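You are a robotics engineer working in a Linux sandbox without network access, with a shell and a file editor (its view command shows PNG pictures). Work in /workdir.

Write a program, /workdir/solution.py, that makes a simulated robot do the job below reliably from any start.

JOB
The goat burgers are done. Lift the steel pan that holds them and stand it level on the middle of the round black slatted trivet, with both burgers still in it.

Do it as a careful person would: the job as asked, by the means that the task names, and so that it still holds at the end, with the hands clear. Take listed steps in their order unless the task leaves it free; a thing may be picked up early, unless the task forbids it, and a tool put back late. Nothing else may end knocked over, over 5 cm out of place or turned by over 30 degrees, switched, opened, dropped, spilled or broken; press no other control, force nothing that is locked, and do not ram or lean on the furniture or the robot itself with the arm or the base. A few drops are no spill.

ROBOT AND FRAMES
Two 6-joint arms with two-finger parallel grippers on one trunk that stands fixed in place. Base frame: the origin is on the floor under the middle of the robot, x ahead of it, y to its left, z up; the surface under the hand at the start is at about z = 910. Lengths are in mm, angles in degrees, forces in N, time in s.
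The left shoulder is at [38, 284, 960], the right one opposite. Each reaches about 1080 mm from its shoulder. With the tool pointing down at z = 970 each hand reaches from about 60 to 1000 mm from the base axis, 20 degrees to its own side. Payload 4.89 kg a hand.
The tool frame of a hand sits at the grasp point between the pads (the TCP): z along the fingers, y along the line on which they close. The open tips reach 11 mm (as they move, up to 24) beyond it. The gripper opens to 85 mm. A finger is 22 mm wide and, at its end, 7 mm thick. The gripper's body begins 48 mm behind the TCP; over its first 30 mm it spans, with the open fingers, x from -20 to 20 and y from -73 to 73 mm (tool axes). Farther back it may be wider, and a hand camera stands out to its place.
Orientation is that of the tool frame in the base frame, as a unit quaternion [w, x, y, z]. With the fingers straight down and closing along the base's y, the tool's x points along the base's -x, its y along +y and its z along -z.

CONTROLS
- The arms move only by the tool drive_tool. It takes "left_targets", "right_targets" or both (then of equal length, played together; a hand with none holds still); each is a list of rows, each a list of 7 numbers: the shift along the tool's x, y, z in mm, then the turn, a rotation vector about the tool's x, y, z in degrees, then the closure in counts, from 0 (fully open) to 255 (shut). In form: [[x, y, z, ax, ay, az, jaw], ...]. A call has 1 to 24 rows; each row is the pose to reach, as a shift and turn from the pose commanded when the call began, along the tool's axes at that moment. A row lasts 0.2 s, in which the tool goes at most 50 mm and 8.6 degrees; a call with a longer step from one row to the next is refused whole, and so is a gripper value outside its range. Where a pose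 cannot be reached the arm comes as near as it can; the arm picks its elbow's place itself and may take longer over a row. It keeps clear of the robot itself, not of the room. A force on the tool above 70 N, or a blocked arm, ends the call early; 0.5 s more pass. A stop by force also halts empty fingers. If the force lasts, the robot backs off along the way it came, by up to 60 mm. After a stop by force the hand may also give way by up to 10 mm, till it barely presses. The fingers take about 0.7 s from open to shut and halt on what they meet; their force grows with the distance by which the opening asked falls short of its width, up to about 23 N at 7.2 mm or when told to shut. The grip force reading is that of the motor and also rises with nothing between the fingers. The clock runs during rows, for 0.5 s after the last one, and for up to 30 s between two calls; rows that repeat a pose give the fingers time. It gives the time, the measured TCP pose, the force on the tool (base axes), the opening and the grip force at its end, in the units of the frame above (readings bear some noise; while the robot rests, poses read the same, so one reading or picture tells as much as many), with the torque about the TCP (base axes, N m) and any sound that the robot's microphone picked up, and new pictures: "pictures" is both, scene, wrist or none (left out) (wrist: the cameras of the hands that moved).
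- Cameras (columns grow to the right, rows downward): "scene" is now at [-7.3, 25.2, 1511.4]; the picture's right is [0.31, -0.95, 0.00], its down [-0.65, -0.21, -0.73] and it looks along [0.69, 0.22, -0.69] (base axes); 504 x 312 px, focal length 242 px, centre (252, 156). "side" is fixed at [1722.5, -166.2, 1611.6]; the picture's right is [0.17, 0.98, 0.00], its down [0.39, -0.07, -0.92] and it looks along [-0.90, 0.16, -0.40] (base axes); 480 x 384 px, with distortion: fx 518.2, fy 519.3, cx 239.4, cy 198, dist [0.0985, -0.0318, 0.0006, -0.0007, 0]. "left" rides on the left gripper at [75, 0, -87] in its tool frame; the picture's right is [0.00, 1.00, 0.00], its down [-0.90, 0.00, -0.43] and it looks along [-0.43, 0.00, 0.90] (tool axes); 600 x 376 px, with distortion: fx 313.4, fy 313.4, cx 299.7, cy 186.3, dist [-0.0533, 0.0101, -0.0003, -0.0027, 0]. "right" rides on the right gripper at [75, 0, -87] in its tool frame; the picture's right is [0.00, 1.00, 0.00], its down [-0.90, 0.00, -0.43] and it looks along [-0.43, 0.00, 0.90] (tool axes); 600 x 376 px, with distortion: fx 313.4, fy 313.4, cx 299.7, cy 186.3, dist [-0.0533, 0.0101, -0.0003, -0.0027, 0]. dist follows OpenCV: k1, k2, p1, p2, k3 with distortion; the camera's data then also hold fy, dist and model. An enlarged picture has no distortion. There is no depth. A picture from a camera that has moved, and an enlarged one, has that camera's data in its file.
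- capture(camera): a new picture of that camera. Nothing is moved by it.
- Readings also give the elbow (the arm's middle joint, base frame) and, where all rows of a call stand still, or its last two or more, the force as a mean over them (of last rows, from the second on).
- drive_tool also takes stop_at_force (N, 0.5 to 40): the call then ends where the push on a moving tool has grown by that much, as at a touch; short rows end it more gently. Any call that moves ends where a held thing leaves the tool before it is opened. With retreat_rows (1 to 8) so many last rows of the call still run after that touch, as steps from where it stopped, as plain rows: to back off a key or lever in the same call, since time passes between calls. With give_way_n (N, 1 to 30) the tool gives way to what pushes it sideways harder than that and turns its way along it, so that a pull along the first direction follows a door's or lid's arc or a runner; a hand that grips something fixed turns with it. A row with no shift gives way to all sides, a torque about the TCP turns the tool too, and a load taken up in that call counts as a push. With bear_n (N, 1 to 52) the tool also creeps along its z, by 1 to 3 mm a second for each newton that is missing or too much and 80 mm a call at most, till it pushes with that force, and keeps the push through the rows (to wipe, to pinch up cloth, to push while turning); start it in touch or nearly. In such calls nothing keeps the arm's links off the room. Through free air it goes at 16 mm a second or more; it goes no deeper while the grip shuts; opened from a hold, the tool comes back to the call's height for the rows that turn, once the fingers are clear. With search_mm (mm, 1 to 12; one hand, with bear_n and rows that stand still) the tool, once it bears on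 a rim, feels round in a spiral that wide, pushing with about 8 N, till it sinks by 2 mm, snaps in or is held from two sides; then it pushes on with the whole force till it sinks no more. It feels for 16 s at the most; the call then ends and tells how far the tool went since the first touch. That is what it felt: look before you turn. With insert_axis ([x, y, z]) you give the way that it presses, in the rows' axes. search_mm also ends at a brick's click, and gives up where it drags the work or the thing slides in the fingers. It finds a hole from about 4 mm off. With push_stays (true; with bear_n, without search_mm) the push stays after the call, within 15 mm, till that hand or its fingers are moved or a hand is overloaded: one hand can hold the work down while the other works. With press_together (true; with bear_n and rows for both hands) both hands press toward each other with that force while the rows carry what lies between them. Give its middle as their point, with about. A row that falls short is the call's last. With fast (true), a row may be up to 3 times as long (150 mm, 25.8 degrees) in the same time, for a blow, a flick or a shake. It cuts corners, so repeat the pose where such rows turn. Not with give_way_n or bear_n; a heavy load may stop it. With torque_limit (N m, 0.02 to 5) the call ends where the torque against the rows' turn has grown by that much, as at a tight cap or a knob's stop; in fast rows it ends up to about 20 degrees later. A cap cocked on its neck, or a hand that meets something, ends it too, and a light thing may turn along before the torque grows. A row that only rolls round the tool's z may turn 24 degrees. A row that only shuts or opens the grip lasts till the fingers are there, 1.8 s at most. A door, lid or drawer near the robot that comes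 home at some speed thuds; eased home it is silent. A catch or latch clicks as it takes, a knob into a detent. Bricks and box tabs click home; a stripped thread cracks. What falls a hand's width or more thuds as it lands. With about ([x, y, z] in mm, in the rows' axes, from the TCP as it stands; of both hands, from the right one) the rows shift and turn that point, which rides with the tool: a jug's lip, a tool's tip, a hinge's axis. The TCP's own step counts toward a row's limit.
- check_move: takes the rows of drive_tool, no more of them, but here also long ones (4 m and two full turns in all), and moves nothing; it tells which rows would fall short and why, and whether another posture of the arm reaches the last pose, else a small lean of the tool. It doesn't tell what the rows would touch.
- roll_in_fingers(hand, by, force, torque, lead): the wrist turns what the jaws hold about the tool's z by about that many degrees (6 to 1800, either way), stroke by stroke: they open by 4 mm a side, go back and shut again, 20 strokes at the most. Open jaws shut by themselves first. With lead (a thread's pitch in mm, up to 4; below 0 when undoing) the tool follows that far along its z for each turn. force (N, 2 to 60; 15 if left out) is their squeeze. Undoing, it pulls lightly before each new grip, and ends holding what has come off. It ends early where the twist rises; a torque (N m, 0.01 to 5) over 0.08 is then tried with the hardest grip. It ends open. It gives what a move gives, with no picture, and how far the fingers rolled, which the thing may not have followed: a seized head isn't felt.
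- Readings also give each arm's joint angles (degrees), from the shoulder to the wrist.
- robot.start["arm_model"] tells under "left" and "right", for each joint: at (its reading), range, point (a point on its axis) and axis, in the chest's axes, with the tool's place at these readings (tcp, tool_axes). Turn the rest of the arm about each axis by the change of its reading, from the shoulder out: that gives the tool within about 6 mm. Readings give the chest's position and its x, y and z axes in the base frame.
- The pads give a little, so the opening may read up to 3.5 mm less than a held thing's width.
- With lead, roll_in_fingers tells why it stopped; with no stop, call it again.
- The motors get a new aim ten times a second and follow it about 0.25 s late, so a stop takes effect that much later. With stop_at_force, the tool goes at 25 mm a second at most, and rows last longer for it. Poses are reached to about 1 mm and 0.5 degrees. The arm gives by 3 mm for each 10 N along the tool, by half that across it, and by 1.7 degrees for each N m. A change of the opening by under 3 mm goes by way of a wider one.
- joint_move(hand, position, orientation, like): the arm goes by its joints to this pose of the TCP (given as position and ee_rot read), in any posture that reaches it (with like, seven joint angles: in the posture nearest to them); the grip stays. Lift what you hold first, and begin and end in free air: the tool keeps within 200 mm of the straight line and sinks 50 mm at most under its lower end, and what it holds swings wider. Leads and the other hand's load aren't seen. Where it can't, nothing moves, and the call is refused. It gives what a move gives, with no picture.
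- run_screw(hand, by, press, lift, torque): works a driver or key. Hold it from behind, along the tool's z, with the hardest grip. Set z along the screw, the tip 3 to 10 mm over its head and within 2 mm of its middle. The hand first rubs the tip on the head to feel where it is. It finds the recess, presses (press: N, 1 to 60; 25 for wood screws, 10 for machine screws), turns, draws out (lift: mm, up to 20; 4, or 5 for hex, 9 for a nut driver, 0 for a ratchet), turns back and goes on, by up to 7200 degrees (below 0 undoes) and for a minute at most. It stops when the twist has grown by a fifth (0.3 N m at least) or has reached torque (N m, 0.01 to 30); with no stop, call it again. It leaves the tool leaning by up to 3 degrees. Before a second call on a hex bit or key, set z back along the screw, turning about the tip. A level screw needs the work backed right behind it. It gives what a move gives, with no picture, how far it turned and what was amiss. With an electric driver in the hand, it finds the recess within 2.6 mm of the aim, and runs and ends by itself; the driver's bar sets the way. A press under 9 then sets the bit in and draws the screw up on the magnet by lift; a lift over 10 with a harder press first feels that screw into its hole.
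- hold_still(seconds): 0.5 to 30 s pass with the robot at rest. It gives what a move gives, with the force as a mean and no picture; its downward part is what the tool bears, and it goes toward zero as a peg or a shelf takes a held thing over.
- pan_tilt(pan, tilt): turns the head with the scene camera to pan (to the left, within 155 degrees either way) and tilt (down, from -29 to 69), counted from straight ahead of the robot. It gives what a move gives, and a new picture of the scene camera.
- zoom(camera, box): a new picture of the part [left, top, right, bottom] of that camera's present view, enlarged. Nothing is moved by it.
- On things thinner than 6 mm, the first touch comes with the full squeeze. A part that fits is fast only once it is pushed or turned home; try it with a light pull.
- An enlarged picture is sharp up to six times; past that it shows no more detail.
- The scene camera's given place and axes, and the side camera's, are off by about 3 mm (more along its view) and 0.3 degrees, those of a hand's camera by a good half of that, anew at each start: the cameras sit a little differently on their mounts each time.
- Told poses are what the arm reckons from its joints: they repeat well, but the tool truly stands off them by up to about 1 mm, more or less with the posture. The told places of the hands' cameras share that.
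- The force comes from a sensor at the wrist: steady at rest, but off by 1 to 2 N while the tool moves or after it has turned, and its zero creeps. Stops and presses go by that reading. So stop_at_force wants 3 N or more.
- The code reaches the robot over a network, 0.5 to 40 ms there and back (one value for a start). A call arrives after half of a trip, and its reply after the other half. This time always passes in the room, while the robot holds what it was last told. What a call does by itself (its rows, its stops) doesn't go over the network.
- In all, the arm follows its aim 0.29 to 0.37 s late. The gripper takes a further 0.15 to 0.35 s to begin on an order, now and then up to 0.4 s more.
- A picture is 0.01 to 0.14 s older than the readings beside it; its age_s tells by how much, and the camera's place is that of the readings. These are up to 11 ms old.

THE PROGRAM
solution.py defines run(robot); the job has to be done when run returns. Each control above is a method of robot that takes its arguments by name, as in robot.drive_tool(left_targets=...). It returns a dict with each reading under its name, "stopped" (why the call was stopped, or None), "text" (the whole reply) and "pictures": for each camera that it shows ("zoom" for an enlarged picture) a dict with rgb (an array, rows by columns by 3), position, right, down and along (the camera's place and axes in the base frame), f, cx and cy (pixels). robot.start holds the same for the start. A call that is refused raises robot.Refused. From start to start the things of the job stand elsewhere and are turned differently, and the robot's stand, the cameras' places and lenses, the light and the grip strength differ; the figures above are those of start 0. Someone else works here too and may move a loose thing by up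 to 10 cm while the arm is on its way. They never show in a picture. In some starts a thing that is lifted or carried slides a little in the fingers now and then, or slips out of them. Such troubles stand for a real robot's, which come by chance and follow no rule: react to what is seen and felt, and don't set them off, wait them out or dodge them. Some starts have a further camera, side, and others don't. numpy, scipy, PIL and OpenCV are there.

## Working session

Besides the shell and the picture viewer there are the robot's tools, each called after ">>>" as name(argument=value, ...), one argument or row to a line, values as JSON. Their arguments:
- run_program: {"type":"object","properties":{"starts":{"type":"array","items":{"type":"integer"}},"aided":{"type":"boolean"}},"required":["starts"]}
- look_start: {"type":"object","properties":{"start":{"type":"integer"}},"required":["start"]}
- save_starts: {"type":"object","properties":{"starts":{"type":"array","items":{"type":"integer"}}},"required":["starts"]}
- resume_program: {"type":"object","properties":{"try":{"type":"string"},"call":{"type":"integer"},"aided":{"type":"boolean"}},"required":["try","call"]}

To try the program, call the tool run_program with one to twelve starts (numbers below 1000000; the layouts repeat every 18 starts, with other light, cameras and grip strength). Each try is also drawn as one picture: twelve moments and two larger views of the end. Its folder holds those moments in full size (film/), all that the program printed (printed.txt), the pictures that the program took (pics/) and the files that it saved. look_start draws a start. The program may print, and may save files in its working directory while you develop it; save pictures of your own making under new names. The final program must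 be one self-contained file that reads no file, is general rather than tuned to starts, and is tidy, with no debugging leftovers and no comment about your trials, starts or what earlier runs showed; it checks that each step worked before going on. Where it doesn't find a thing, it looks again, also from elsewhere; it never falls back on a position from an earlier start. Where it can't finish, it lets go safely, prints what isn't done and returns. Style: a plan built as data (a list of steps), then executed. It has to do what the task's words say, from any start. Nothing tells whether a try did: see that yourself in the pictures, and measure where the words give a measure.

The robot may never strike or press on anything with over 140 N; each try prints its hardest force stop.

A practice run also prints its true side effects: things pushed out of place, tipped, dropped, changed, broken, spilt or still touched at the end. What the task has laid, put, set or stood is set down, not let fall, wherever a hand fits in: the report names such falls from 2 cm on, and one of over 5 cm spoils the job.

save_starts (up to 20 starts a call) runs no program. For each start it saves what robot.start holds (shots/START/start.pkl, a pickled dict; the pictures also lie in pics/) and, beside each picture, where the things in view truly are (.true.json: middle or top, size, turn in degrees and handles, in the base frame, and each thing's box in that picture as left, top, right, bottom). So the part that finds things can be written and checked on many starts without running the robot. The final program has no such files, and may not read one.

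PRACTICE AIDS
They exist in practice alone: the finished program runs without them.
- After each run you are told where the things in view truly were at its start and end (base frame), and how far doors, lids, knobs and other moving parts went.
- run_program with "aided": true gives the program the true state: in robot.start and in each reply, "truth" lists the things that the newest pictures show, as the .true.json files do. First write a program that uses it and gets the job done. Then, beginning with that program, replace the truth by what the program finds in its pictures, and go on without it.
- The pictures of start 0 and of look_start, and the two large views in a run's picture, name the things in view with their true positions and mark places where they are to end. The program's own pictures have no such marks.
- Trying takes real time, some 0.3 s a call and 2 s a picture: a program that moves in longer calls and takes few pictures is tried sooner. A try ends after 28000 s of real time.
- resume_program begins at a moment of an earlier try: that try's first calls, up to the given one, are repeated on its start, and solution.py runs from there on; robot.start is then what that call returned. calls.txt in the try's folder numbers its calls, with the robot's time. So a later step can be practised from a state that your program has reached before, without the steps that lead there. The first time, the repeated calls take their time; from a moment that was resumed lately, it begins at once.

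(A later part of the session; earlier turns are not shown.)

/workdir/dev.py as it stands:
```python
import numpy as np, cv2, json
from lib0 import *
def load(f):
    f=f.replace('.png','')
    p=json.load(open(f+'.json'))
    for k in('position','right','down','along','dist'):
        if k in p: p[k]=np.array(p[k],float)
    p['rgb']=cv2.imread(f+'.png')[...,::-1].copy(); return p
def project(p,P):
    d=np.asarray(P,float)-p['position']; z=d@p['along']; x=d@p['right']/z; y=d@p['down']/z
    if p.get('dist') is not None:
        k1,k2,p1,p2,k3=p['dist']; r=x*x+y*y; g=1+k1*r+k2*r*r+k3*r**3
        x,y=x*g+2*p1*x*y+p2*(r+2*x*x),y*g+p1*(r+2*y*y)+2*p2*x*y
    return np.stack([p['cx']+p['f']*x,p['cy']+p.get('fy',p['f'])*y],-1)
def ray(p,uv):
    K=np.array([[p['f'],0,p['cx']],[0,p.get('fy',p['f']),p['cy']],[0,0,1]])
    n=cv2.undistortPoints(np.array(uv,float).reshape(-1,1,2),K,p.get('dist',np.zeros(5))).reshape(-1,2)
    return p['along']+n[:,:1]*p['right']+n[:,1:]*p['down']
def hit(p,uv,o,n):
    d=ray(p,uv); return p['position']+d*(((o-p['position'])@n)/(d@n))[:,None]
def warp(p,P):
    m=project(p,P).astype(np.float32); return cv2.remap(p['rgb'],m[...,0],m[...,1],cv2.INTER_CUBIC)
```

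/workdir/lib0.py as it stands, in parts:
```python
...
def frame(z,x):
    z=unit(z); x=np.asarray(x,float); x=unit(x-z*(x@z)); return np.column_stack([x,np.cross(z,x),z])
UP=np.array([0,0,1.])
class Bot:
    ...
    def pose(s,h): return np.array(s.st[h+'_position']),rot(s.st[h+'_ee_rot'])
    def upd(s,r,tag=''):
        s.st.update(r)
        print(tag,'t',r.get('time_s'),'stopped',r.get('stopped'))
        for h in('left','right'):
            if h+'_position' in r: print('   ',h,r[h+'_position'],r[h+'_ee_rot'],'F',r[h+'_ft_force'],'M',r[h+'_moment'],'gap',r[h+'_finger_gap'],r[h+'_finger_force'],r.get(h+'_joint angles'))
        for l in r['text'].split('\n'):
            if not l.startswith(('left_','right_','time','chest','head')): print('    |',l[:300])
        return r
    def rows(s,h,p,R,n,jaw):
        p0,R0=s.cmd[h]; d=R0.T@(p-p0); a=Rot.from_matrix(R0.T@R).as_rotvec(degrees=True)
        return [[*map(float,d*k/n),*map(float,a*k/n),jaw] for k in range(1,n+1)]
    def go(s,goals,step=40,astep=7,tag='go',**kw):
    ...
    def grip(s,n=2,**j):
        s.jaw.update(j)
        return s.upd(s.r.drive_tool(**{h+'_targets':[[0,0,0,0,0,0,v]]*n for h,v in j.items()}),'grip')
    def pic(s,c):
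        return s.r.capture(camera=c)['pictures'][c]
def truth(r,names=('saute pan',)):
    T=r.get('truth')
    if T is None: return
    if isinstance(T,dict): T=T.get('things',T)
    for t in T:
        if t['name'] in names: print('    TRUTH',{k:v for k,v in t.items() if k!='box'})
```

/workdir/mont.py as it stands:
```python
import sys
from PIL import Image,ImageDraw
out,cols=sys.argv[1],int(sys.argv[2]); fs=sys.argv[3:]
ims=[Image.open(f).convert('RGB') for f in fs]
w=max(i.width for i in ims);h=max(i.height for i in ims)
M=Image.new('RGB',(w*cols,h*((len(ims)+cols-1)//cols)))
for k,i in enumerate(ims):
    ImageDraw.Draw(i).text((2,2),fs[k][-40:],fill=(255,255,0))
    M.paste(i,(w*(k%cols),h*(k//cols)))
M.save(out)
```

View /workdir/m1.png

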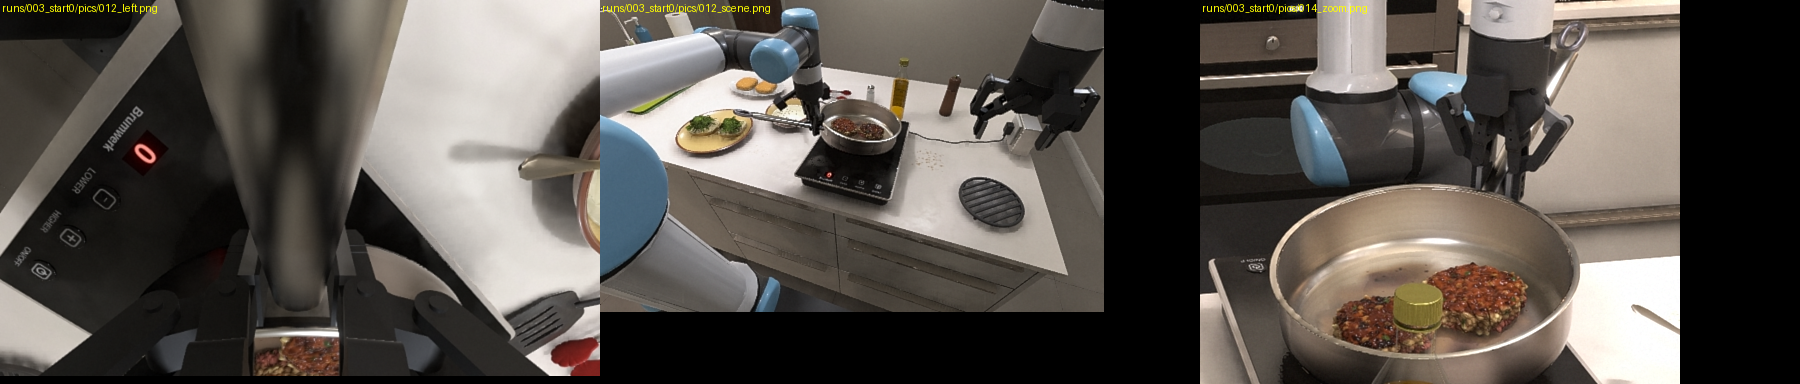

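```bash
cd /workdir; cat > body.py <<'E'
def thing(r,name):
    T=r['truth']
    if isinstance(T,dict): T=T['things']
    return [t for t in T if t['name']==name]
def run(robot):
    b=Bot(robot)
    t=thing(robot.start,'saute pan')[0]; a=np.radians(t['yaw'])
    u=np.array([np.cos(a),np.sin(a),0]); v=np.cross(UP,u)
    c=np.array([*t['centre'][:2],971.])-u*122.5
    T=np.array([x for x in thing(robot.start,'trivet') if 'top' in x][0]['top'])
    H=lambda s: c+u*s+UP*(54+(s-130)*np.tan(np.radians(20)))
    R=frame(-UP,u); g=H(165)-UP*3
    th=np.radians(25)
    R2=frame(-UP*np.cos(th)-v*np.sin(th),v); g2=c-u*124+UP*66
    b.jaw['right']=140; b.jaw['left']=70
    b.go({'left':(g+UP*130,R),'right':(g2+UP*130,R2)},pictures='both')
    b.go({'left':(g+UP*50,R),'right':(g2+UP*50,R2)},pictures='both')
    r=b.go({'left':(g,R),'right':(g2,R2)},step=10,pictures='both',stop_at_force=8); truth(r)
    b.grip(left=255,right=255)
    b.upd(robot.hold_still(seconds=.5),'hold')
    def at(p,yaw=0):
        Q=Rot.from_rotvec(UP*yaw,degrees=True).as_matrix()
        return {'left':(p+Q@(g-c),Q@R),'right':(p+Q@(g2-c),Q@R2)}
    for dz in (10,25):
        r=b.go(at(c+UP*dz),step=3,pictures='both'); truth(r)
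    if 'side' in robot.start['pictures']: b.pic('side')
    b.upd(robot.hold_still(seconds=2),'hold')
    top=np.array([T[0],T[1],c[2]+25])
    r=b.go(at((top+c+UP*25)/2,-10),step=12,pictures='both'); truth(r)
    r=b.go(at(top,-20),step=12,pictures='both'); truth(r,('saute pan','trivet'))
    r=b.go(at(T+UP*12,-20),step=8,pictures='both'); truth(r)
    r=b.go(at(T-UP*1,-20),step=2,pictures='both'); truth(r)
    b.grip(left=70,right=140)
    r=b.go(at(T+UP*150,-20),step=20,pictures='both'); truth(r)
E
cat lib0.py body.py > solution.py
```

```text
(no output)
```

>>> run_program(
  starts=[0],
  aided=true,
)

```text
start 0: the program ran to its end; ended at 34 s after 15 calls; force stops 0; side effects: none; picture: runs/004_start0/film.png
truly, at the start (base frame, mm): saute pan middle [543.0, 280.0, 1045.0], turned 137.0 degrees; trivet top [533.0, -236.0, 928.0], turned 127.0 degrees; goat burger middle [629.0, 245.0, 991.0]; induction hob minus key middle [438.0, 187.0, 971.0], slid to -0.0 (shut 0.0, open 2.0); goat burger middle [651.0, 154.0, 991.0]; induction hob plus key middle [438.0, 137.0, 971.0], slid to -0.0 (shut 0.0, open 2.0); induction hob middle [596.0, 192.0, 940.0], turned 90.0 degrees; induction hob power key middle [438.0, 87.0, 971.0], slid to -0.0 (shut 0.0, open 2.0); lid middle [885.0, 112.0, 1157.0], turned 85.0 degrees; trivet middle [533.0, -236.0, 919.0], turned 127.0 degrees; dip spoon middle [676.0, 476.0, 949.0], turned -138.0 degrees; oil bottle middle [885.0, 112.0, 1036.0], turned 85.0 degrees
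truly, at the end (base frame, mm): saute pan middle [477.0, -124.0, 1002.0], turned 117.0 degrees; trivet top [533.0, -236.0, 928.0], turned 127.0 degrees; goat burger middle [534.0, -280.0, 948.0]; goat burger middle [545.0, -186.0, 948.0]; induction hob power key middle [438.0, 87.0, 971.0], slid to -0.0 (shut 0.0, open 2.0); trivet middle [533.0, -236.0, 919.0], turned 127.0 degrees; induction hob plus key middle [438.0, 137.0, 971.0], slid to -0.0 (shut 0.0, open 2.0); induction hob plug middle [850.0, -313.0, 978.0], turned -180.0 degrees; induction hob minus key middle [438.0, 187.0, 971.0], slid to -0.0 (shut 0.0, open 2.0); induction hob middle [596.0, 192.0, 940.0], turned 90.0 degrees; utensil drawer middle [584.0, -80.0, 779.0], slid to 0.0 (shut 0.0, open 420.0); induction hob cord middle [806.0, -118.0, 917.0]
truly, parts that move: induction hob minus key slides from 0 (shut) to 2 (open) mm: -0 at the start, -0 to -0 on the way, -0 at the end; induction hob plus key slides from 0 (shut) to 2 (open) mm: -0 at the start, -0 to -0 on the way, -0 at the end; induction hob power key slides from 0 (shut) to 2 (open) mm: -0 at the start, -0 to -0 on the way, -0 at the end; cutlery drawer slides from 0 (shut) to 420 (open) mm: 0 at the start, 0 to 0 on the way, 0 at the end; utensil drawer slides from 0 (shut) to 420 (open) mm: 0 at the start, 0 to 0 on the way, 0 at the end
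4.5, -2.5, 0.0, 121.8, 138.4, 73.4, -39.2]
    | left joints allow a turn about the tool's z of: [150.0, -190.0]
    | right joints allow a turn about the tool's z of: [210.0, -130.0]
    err left [ 0.3  0.5 -0.3] [0.  0.  0.1]
    err right [-0.1 -0.5  0. ] [ 0.1 -0.1  0.5]
    TRUTH {'name': 'saute pan', 'centre': [476.0, -124.0, 1014.0], 'size': [506.0, 261.0, 149.0], 'yaw': 117.0, 'tilt': 1, 'foot_top_z': [937.0, 1090.0], 'handles': [[416.0, -7.0, 1038.0]]}
go t 28.9 stopped None
    left [459.0, -88.5, 992.3] [-0.001, 0.523, 0.852, -0.002] F [1.3, 1.4, -3.3] M [-0.01, 0.09, -0.04] gap 22.8 22.8 [39.8, 21.9, 0.0, 85.8, 107.7, 89.7, -23.3]
    right [589.2, -347.3, 994.4] [0.207, -0.233, 0.949, 0.052] F [1.4, -2.0, -2.9] M [0.07, 0.38, 0.4] gap 5.5 21.9 [-14.4, -1.4, 0.0, 122.5, 139.7, 73.7, -39.3]
    | left joints allow a turn about the tool's z of: [150.0, -190.0]
    | right joints allow a turn about the tool's z of: [210.0, -130.0]
    err left [0.9 0.5 1.6] [-0.1  0.2 -0.1]
    err right [-0.1 -0.8  1.4] [-0.1  0.4  0.6]
    TRUTH {'name': 'saute pan', 'centre': [477.0, -124.0, 1002.0], 'size': [506.0, 261.0, 149.0], 'yaw': 117.0, 'tilt': 0, 'foot_top_z': [928.0, 1077.0], 'handles': [[417.0, -7.0, 1027.0]]}
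grip t 31.2 stopped None
    left [459.1, -88.4, 992.3] [-0.001, 0.524, 0.852, -0.003] F [-0.5, -1.1, 0.3] M [0.14, -0.1, 0.0] gap 61.2 0.0 [39.8, 22.0, 0.0, 85.8, 107.7, 89.7, -23.4]
    right [588.8, -347.6, 994.8] [0.206, -0.233, 0.949, 0.053] F [0.1, -0.3, 0.0] M [0.05, 0.02, 0.01] gap 38.9 0.0 [-14.5, -1.5, 0.0, 122.4, 139.5, 73.5, -39.5]
    | left joints allow a turn about the tool's z of: [150.0, -190.0]
    | right joints allow a turn about the tool's z of: [210.0, -130.0]
go t 33.5 stopped None
    left [457.6, -88.7, 1142.0] [-0.001, 0.524, 0.852, -0.003] F [-0.5, -0.8, 0.1] M [0.11, -0.09, -0.01] gap 61.2 0.1 [39.9, 19.3, 0.0, 67.4, 86.6, 89.7, -23.4]
    right [588.8, -346.3, 1143.6] [0.211, -0.229, 0.949, 0.052] F [0.0, -0.3, -0.5] M [0.07, -0.03, -0.02] gap 38.9 0.0 [-14.4, -8.9, 0.0, 106.2, 116.4, 73.5, -38.7]
    | left joints allow a turn about the tool's z of: [150.0, -190.0]
    | right joints allow a turn about the tool's z of: [210.0, -130.0]
    err left [-0.5  0.3  0.3] [-0.2  0.3 -0.2]
    err right [-0.5  0.2 -0.4] [ 0.1 -0.   0.2]
    TRUTH {'name': 'saute pan', 'centre': [477.0, -124.0, 1002.0], 'size': [506.0, 261.0, 149.0], 'yaw': 117.0, 'tilt': 0, 'foot_top_z': [928.0, 1077.0], 'handles': [[418.0, -7.0, 1027.0]]}
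```

```bash
cd /workdir; grep -v -e allow runs/004_start0/printed.txt | cut -c1-170 | head -62;  python mont.py m1.png 3 $(ls runs/004_start0/pics/*.png | grep -v 000_ | sed -n '1,9p;20,22p;29,31p')
```

```text
go t 2.9 stopped None
    left [511.5, 308.8, 1165.3] [0.001, 0.366, 0.931, -0.002] F [-1.0, -2.3, 0.0] M [0.31, -0.17, 0.01] gap 62.4 0.0 [-3.1, -6.2, 0.0, 92.6, 86.3, 89.7, -46.0]
    right [722.3, 111.9, 1167.5] [0.196, -0.39, 0.896, 0.084] F [-0.3, -1.0, 0.4] M [0.09, -0.09, 0.06] gap 38.4 0.1 [27.4, 37.2, 0.0, 45.5, 106.1, 82.0, -18.0]
    err left [-0.4 -0.2  0.6] [-0.3 -0.   0.1]
    err right [-1.   0.   0.5] [-0.4  0.2  0. ]
go t 4.0 stopped None
    left [512.3, 308.9, 1084.8] [0.0, 0.366, 0.931, -0.003] F [-1.3, -2.0, 0.1] M [0.27, -0.23, 0.0] gap 62.4 0.0 [-3.0, -5.6, 0.0, 103.8, 98.0, 89.7, -45.9]
    right [722.8, 112.0, 1088.2] [0.197, -0.389, 0.896, 0.085] F [-0.7, -0.5, 0.2] M [0.03, -0.13, 0.02] gap 38.4 0.0 [27.4, 36.9, 0.0, 57.8, 118.3, 82.0, -17.9]
    err left [ 0.4 -0.1  0.1] [-0.3  0.1  0.1]
    err right [-0.5  0.1  1.2] [-0.2  0.1 -0.1]
go t 6.7 stopped None
    left [511.9, 309.3, 1035.0] [0.0, 0.366, 0.931, -0.002] F [0.4, 0.1, 0.0] M [0.01, 0.05, -0.01] gap 62.4 0.1 [-3.1, -4.3, 0.0, 110.0, 105.7, 89.8, -46.0]
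    right [722.8, 112.2, 1037.4] [0.197, -0.389, 0.896, 0.085] F [-0.6, -0.6, -0.2] M [0.1, -0.1, 0.01] gap 38.4 0.0 [27.4, 38.0, 0.0, 63.4, 124.9, 82.0, -17.9]
    err left [-0.   0.3  0.3] [-0.2  0.1  0.1]
    err right [-0.5  0.3  0.4] [-0.2  0.1 -0.1]
    TRUTH {'name': 'saute pan', 'centre': [543.0, 280.0, 1045.0], 'size': [506.0, 261.0, 149.0], 'yaw': 137.0, 'tilt': 0, 'foot_top_z': [971.0, 1120.0], 'handles': [[447.
grip t 8.6 stopped None
    left [511.9, 309.2, 1035.0] [0.0, 0.366, 0.931, -0.002] F [1.1, 0.2, -0.4] M [0.01, 0.02, 0.04] gap 22.8 22.6 [-3.1, -4.3, 0.0, 110.0, 105.7, 89.8, -46.0]
    right [723.7, 111.2, 1037.1] [0.195, -0.394, 0.894, 0.089] F [1.3, -2.7, -0.5] M [0.23, 0.06, 0.37] gap 5.5 21.6 [27.1, 38.1, 0.0, 63.3, 124.6, 81.4, -18.6]
hold t 9.6 stopped None
    left [511.9, 309.3, 1035.0] [0.0, 0.366, 0.931, -0.002] F [0.8, 0.7, -0.1] M [-0.1, 0.08, 0.07] gap 22.8 22.9 [-3.1, -4.3, 0.0, 110.1, 105.7, 89.7, -46.0]
    right [723.6, 111.2, 1037.1] [0.195, -0.394, 0.894, 0.089] F [1.5, -2.7, -0.1] M [0.37, -0.03, 0.36] gap 5.5 22.1 [27.1, 38.1, 0.0, 63.3, 124.6, 81.4, -18.7]
go t 11.1 stopped None
    left [512.0, 309.9, 1043.3] [0.001, 0.366, 0.931, -0.001] F [-0.7, 2.0, -7.3] M [0.01, -0.12, -0.04] gap 22.8 22.9 [-3.2, -4.7, 0.0, 109.2, 104.6, 89.8, -46.1]
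    right [723.3, 111.5, 1045.8] [0.195, -0.395, 0.894, 0.089] F [0.2, -2.3, -7.4] M [0.03, 0.08, 0.32] gap 5.5 21.5 [27.1, 37.8, 0.0, 62.5, 123.5, 81.3, -18.7]
    err left [ 0.1  0.9 -1.4] [-0.1 -0.1  0.1]
    err right [ 0.  -0.4 -1.2] [0.  0.4 0.7]
    TRUTH {'name': 'saute pan', 'centre': [541.0, 283.0, 1054.0], 'size': [506.0, 261.0, 149.0], 'yaw': 137.0, 'tilt': 0, 'foot_top_z': [979.0, 1129.0], 'handles': [[445.
go t 12.8 stopped None
    left [512.3, 309.3, 1059.4] [0.002, 0.366, 0.931, -0.002] F [-1.3, 2.9, -8.1] M [-0.16, -0.14, -0.07] gap 22.8 22.2 [-3.1, -5.2, 0.0, 107.3, 102.2, 89.7, -46.0]
    right [723.7, 111.1, 1062.0] [0.196, -0.395, 0.893, 0.089] F [1.0, -2.3, -8.0] M [0.04, 0.06, 0.36] gap 5.5 21.7 [27.1, 37.4, 0.0, 60.8, 121.5, 81.3, -18.8]
    err left [ 0.4  0.3 -0.3] [-0.3 -0.1  0.1]
    err right [ 0.4 -0.8  0. ] [0.1 0.3 0.8]
    TRUTH {'name': 'saute pan', 'centre': [541.0, 282.0, 1070.0], 'size': [506.0, 261.0, 149.0], 'yaw': 137.0, 'tilt': 0, 'foot_top_z': [995.0, 1145.0], 'handles': [[445.
hold t 15.4 stopped None
    left [512.3, 309.3, 1059.4] [0.002, 0.365, 0.931, -0.003] F [-1.4, 2.8, -8.7] M [-0.22, -0.05, -0.07] gap 22.8 22.9 [-3.1, -5.2, 0.0, 107.2, 102.1, 89.7, -46.0]
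    right [723.8, 111.2, 1062.1] [0.196, -0.395, 0.893, 0.089] F [1.1, -2.6, -8.0] M [0.16, 0.01, 0.36] gap 5.5 22.1 [27.1, 37.3, 0.0, 60.9, 121.6, 81.3, -18.8]
go t 20.0 stopped None
    left [483.9, 112.1, 1059.8] [0.002, 0.445, 0.896, -0.003] F [-0.5, 2.8, -8.5] M [-0.02, 0.0, 0.07] gap 22.8 22.7 [21.0, 3.0, 0.0, 99.2, 102.3, 89.7, -31.7]
    right [657.6, -119.6, 1062.5] [0.204, -0.314, 0.924, 0.071] F [0.2, -3.2, -7.3] M [0.18, 0.06, 0.35] gap 5.5 22.3 [11.1, 12.4, 0.0, 97.3, 132.3, 79.0, -24.3]
    err left [0.4 0.1 0.1] [-0.4 -0.1  0.2]
    err right [ 0.2 -0.8  0.5] [0.1 0.1 0.6]
    TRUTH {'name': 'saute pan', 'centre': [508.0, 80.0, 1070.0], 'size': [506.0, 261.0, 149.0], 'yaw': 127.0, 'tilt': 1, 'foot_top_z': [994.0, 1146.0], 'handles': [[428.0
go t 24.7 stopped None
    left [458.1, -89.1, 1059.1] [0.001, 0.521, 0.854, 0.0] F [-0.3, 2.9, -7.9] M [-0.14, -0.11, 0.06] gap 22.8 23.2 [40.0, 19.8, 0.0, 78.9, 98.8, 90.0, -22.9]
    right [588.6, -347.3, 1062.4] [0.211, -0.233, 0.948, 0.053] F [-0.1, -2.9, -7.0] M [0.12, 0.13, 0.36] gap 5.5 22.3 [-14.5, -6.2, 0.0, 116.1, 129.0, 73.4, -39.3]
    err left [ 0.  -0.1 -0.6] [-0.1 -0.1  0.2]
    err right [-0.7 -0.8  0.4] [ 0.2 -0.1  0.6]
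    TRUTH {'name': 'saute pan', 'centre': [476.0, -124.0, 1070.0], 'size': [506.0, 261.0, 149.0], 'yaw': 117.0, 'tilt': 1, 'foot_top_z': [992.0, 1147.0], 'handles': [[416
    TRUTH {'name': 'trivet', 'top': [533.0, -236.0, 928.0], 'size': [122.0, 122.0], 'yaw': 127.0}
    TRUTH {'name': 'trivet', 'centre': [533.0, -236.0, 919.0], 'size': [180.0, 180.0, 18.0], 'yaw': 127.0, 'tilt': 0, 'foot_top_z': [910.0, 928.0]}
go t 26.8 stopped None
    left [458.4, -88.5, 1003.4] [0.0, 0.522, 0.853, 0.0] F [-0.7, 3.0, -8.5] M [0.0, -0.08, 0.11] gap 22.8 22.6 [40.0, 21.4, 0.0, 84.9, 106.4, 90.0, -22.9]
    right [589.2, -347.0, 1006.0] [0.211, -0.232, 0.948, 0.052] F [0.2, -4.2, -6.7] M [0.23, 0.1, 0.37] gap 5.5 22.5 [-14.5, -2.5, 0.0, 121.8, 138.4, 73.4, -39.2]
    err left [ 0.3  0.5 -0.3] [0.  0.  0.1]
    err right [-0.1 -0.5  0. ] [ 0.1 -0.1  0.5]
    TRUTH {'name': 'saute pan', 'centre': [476.0, -124.0, 1014.0], 'size': [506.0, 261.0, 149.0], 'yaw': 117.0, 'tilt': 1, 'foot_top_z': [937.0, 1090.0], 'handles': [[416
go t 28.9 stopped None
    left [459.0, -88.5, 992.3] [-0.001, 0.523, 0.852, -0.002] F [1.3, 1.4, -3.3] M [-0.01, 0.09, -0.04] gap 22.8 22.8 [39.8, 21.9, 0.0, 85.8, 107.7, 89.7, -23.3]
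    right [589.2, -347.3, 994.4] [0.207, -0.233, 0.949, 0.052] F [1.4, -2.0, -2.9] M [0.07, 0.38, 0.4] gap 5.5 21.9 [-14.4, -1.4, 0.0, 122.5, 139.7, 73.7, -39.3]
    err left [0.9 0.5 1.6] [-0.1  0.2 -0.1]
    err right [-0.1 -0.8  1.4] [-0.1  0.4  0.6]
```

View /workdir/m1.png

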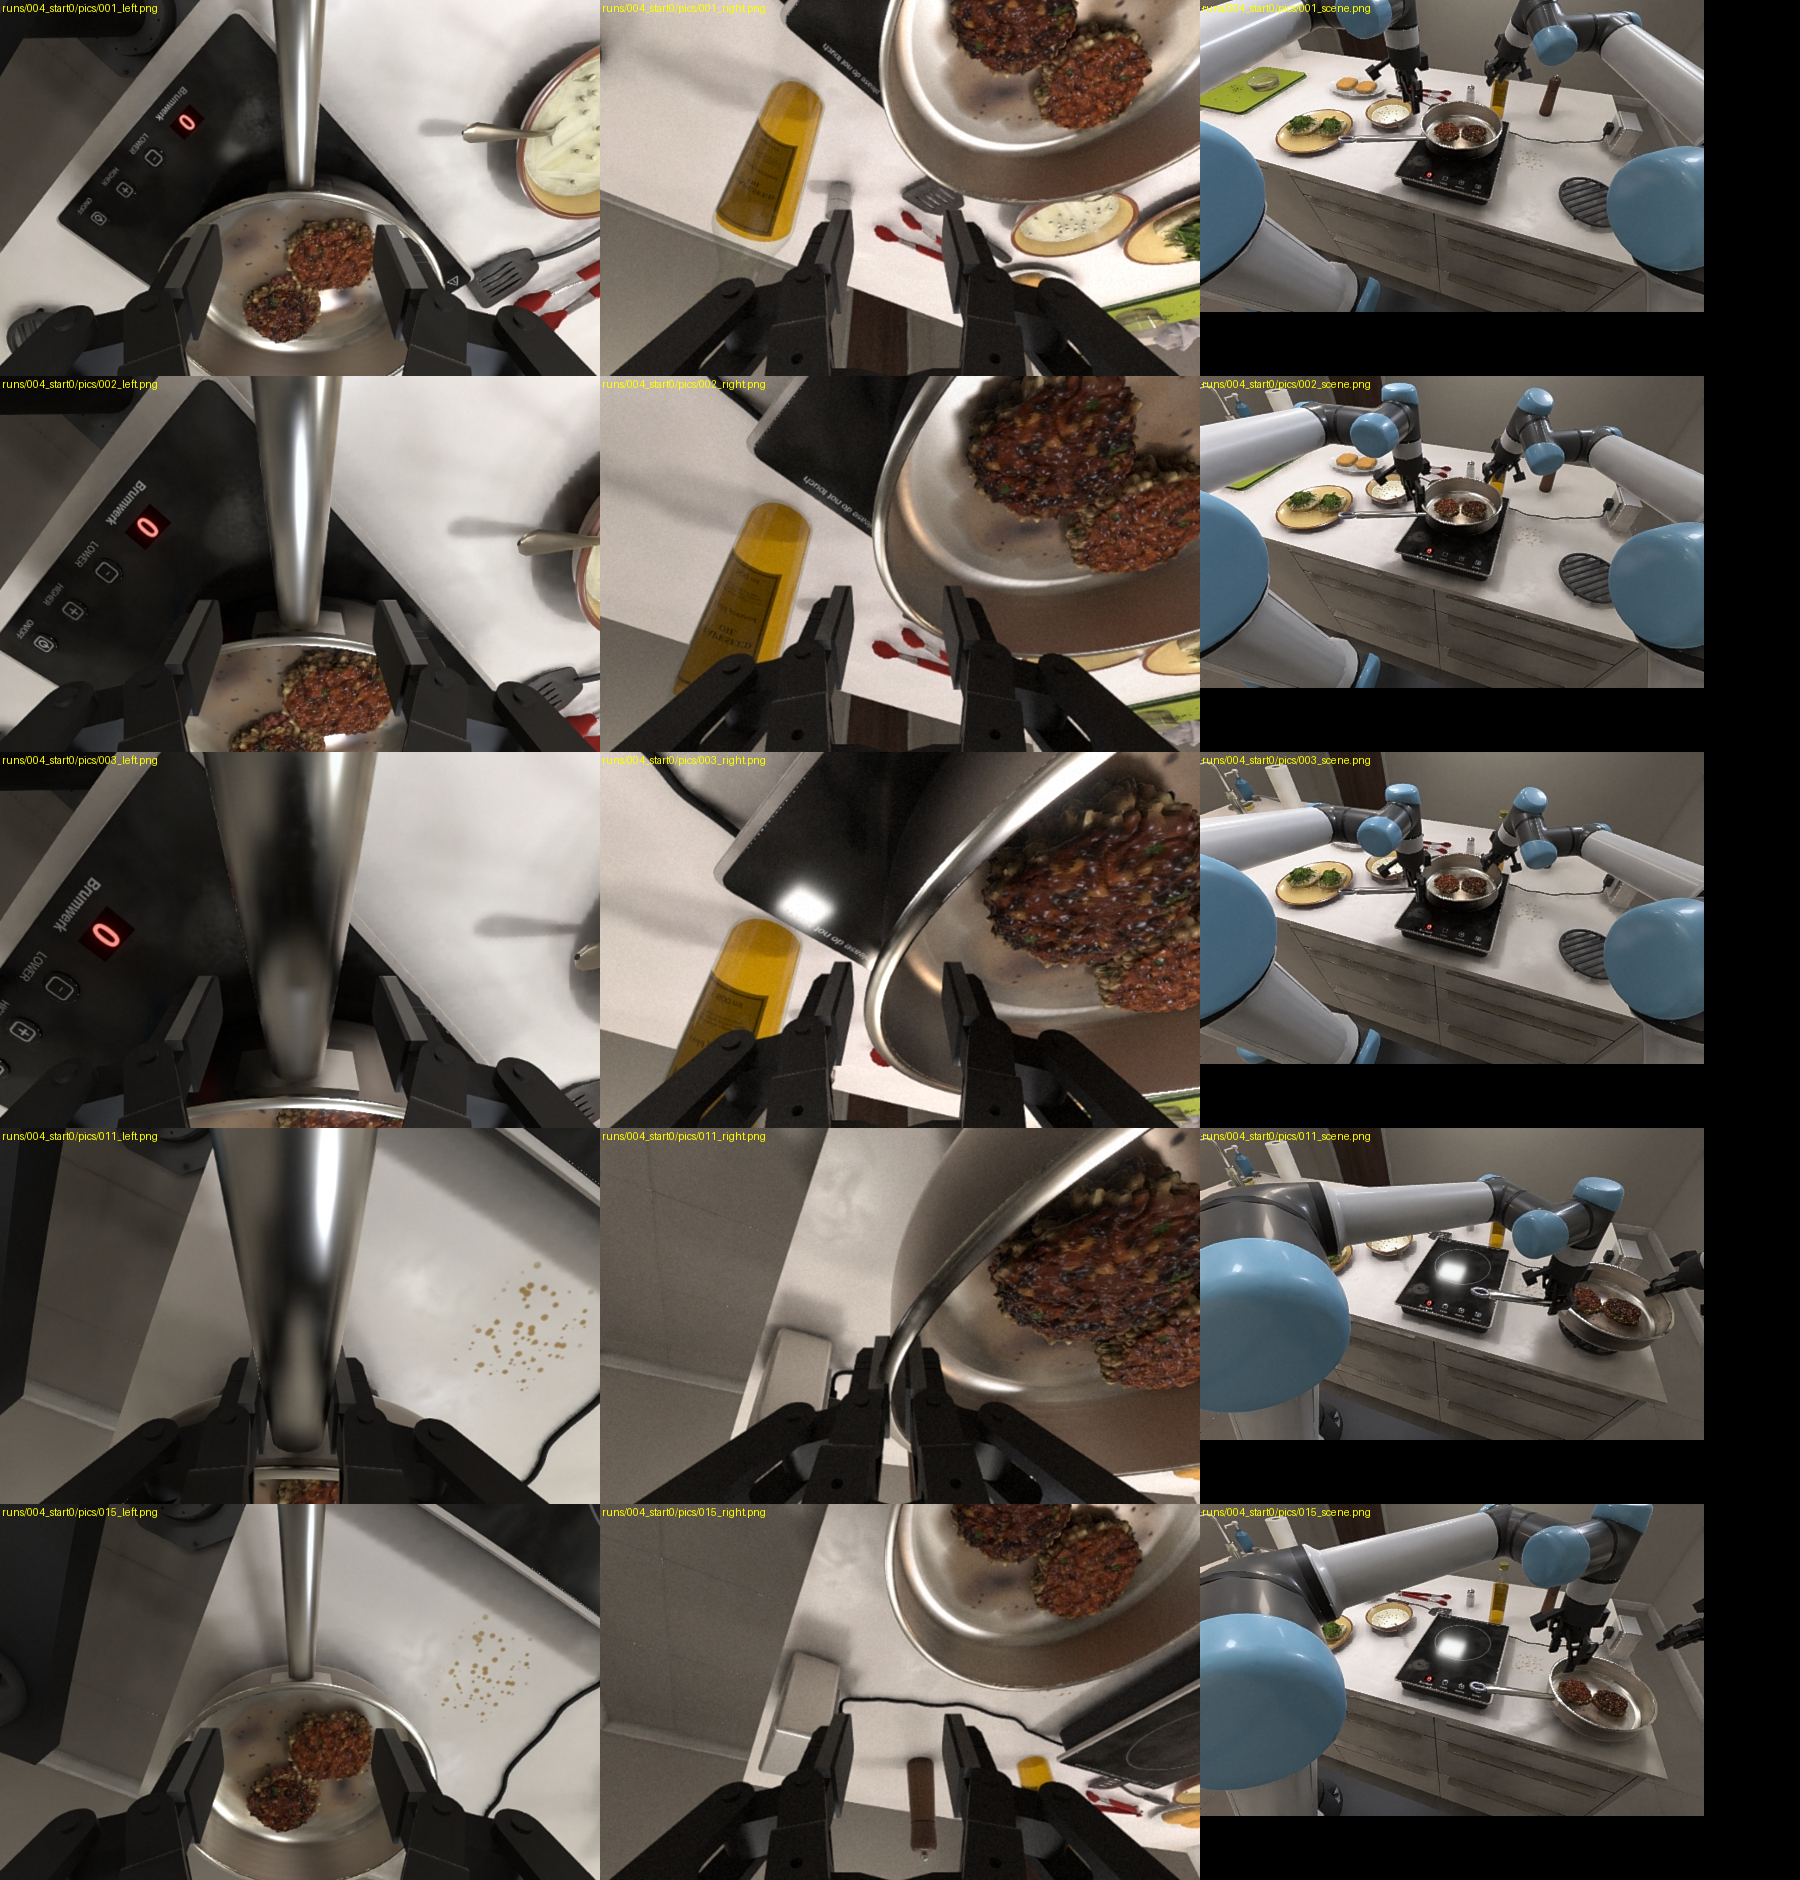

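View /workdir/runs/004_start0/film.png

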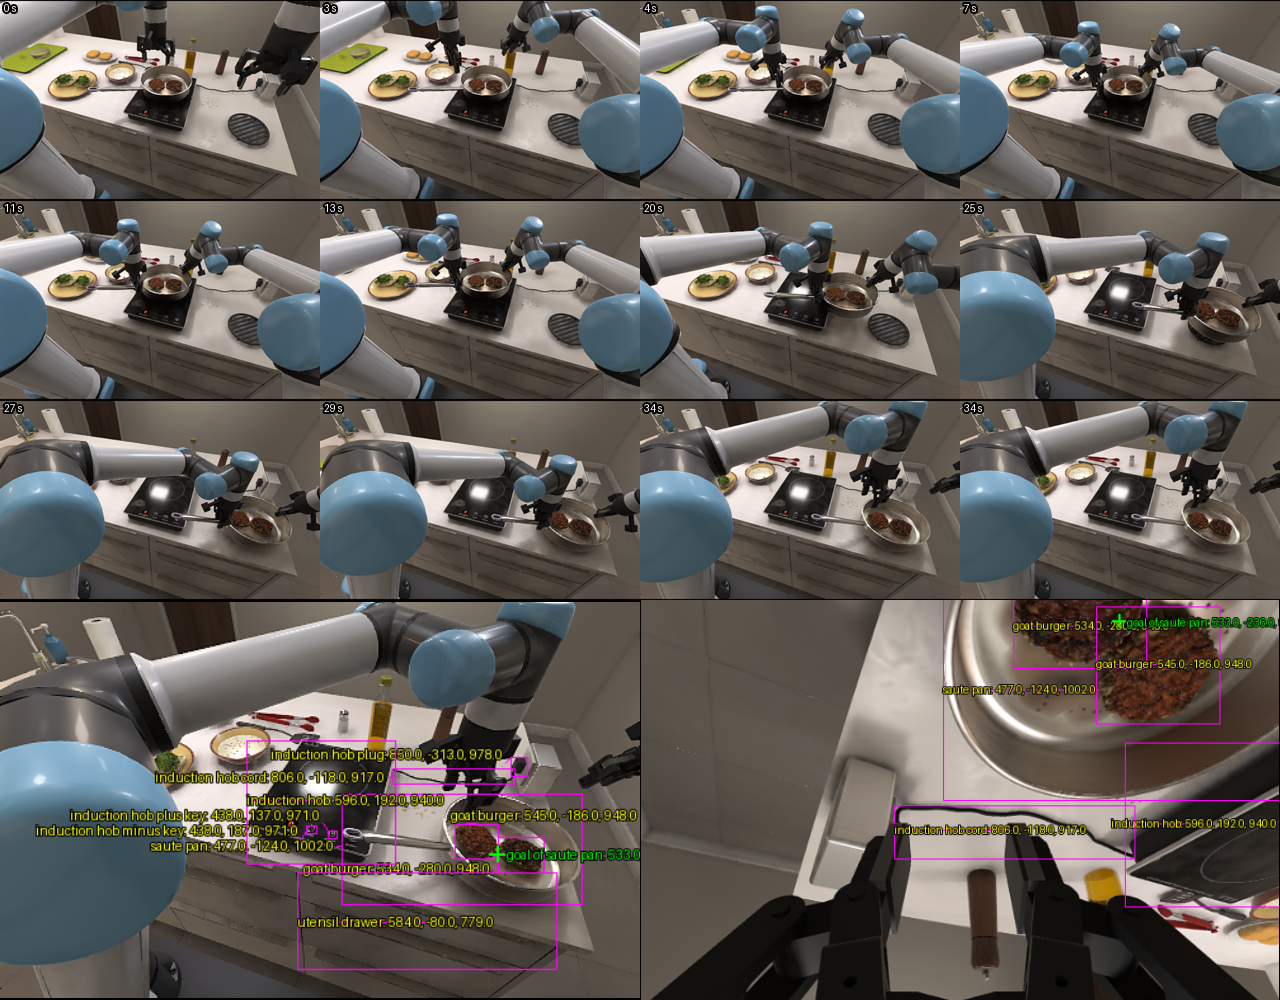

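```bash
cd /workdir; cat > body.py <<'E'
import sys
LOG=open('log.txt','w')
_print=print
def print(*a): _print(*a,file=LOG,flush=True)
W={}
def know(r,tag):
    T=r.get('truth') or []
    if isinstance(T,dict): T=T['things']
    for t in T:
        if t['name']=='saute pan': W['pan']=t
        if t['name']=='trivet': W['T']=np.array([*(t.get('top') or t['centre'])[:2],928.])
    print('  KNOW',tag,W['pan']['centre'],W['pan']['yaw'],W['pan']['tilt'],W['pan']['foot_top_z'],W['T'])
    W['n']=W.get('n',0)+1
    pickle.dump((tag,dict(r),dict(W)),open(f"d{W['n']:02d}_{tag}.pkl",'wb'))
    return r
def panpose():
    t=W['pan']; a=np.radians(t['yaw'])
    u=np.array([np.cos(a),np.sin(a),0]); v=np.cross(UP,u)
    c=np.array([*t['centre'][:2],971.])-u*122.5
    th=np.radians(28)
    return c,u,v,c+u*205+UP*79,frame(-UP,u),c-u*127+UP*66,frame(-UP*np.cos(th)-v*np.sin(th),v)
def run(robot):
    b=Bot(robot)
    know(robot.start,'start')
    c,u,v,g,R,g2,R2=panpose()
    know(robot.pan_tilt(pan=0,tilt=45),'head')
    know(b.go({'left':(c+u*150+UP*280,R),'right':(W['T']+np.array([-40,0,270]),frame(-UP,[-1,0,0]))},pictures='both'),'survey')
    c,u,v,g,R,g2,R2=panpose()
    b.jaw['right']=130; b.jaw['left']=40
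    r=robot.check_move(right_targets=b.rows('right',g2+UP*90,R2,1,0)+b.rows('right',g2+np.array([300,0,90]),R2,1,0)); print({k:v for k,v in r.items() if k!='truth'})
    r=robot.check_move(right_targets=b.rows('right',g2+UP*90,R2,1,0),left_targets=b.rows('left',g+UP*90,R,1,0)); print({k:v for k,v in r.items() if k!='truth'})
    know(b.go({'left':(g+UP*90,R),'right':(g2+UP*90,R2)},pictures='both'),'hover')
    c,u,v,g,R,g2,R2=panpose()
    know(b.go({'left':(g+UP*50,R),'right':(g2+UP*50,R2)},pictures='both'),'near')
    c,u,v,g,R,g2,R2=panpose()
    know(b.go({'left':(g,R),'right':(g2,R2)},step=10,pictures='both',stop_at_force=8),'around')
    b.grip(left=255,right=255)
    def at(p,yaw=0):
        Q=Rot.from_rotvec(UP*yaw,degrees=True).as_matrix()
        return {'left':(p+Q@(g-c),Q@R),'right':(p+Q@(g2-c),Q@R2)}
    dy=105-W['pan']['yaw']
    r=know(b.go(at(c+UP*25),step=4,pictures='both'),'lift')
    for k in range(1,5):
        if r['stopped']: break
        T=W['T']; top=np.array([T[0],T[1],c[2]+25])
        r=know(b.go(at(top*k/4+(c+UP*25)*(1-k/4),dy*k/4),step=14,pictures='scene'),f'carry{k}')
    T=W['T']
    if not r['stopped']: r=know(b.go(at(T+UP*25,dy),step=8,pictures='both'),'low')
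    if not r['stopped']: r=b.go(at(T-UP*25,dy),step=3,stop_at_force=6); ok=True
    else:
        _print('STOPPED',r['stopped'])
        b.upd(robot.hold_still(seconds=1),'hold')
        know(b.go({h:b.pose(h) for h in b.jaw},pictures='both'),'lost')
        if 'side' in robot.start['pictures']: b.pic('side')
    b.grip(left=70,right=140)
    r=know(b.go({h:(b.pose(h)[0]+UP*150,b.pose(h)[1]) for h in b.jaw},step=20,pictures='both'),'end')
E
cat lib0.py body.py > solution.py
cat > t.py <<'E'
from dev import *
p=load('shots/0/pics/000_right')
print(hit(p,[[20,25],[130,275]],np.zeros(3),UP), hit(p,[[105,97],[150,245]],UP*910,UP))
p=load('shots/6/pics/000_scene')
print(hit(p,[[440,160],[490,270]],np.zeros(3),UP))
E
python t.py
```

```text
[[ 2.27598439e+02 -1.23246219e+03 -2.27373675e-13]
 [ 1.48957493e+03 -1.07695822e+03  0.00000000e+00]] [[ 363.33024272 -397.55095514  910.        ]
 [ 614.26892395 -384.82278433  910.        ]]
[[ 1.92896556e+03 -1.41980583e+03  0.00000000e+00]
 [ 8.42818705e+02 -1.42783923e+03  2.27373675e-13]]
```

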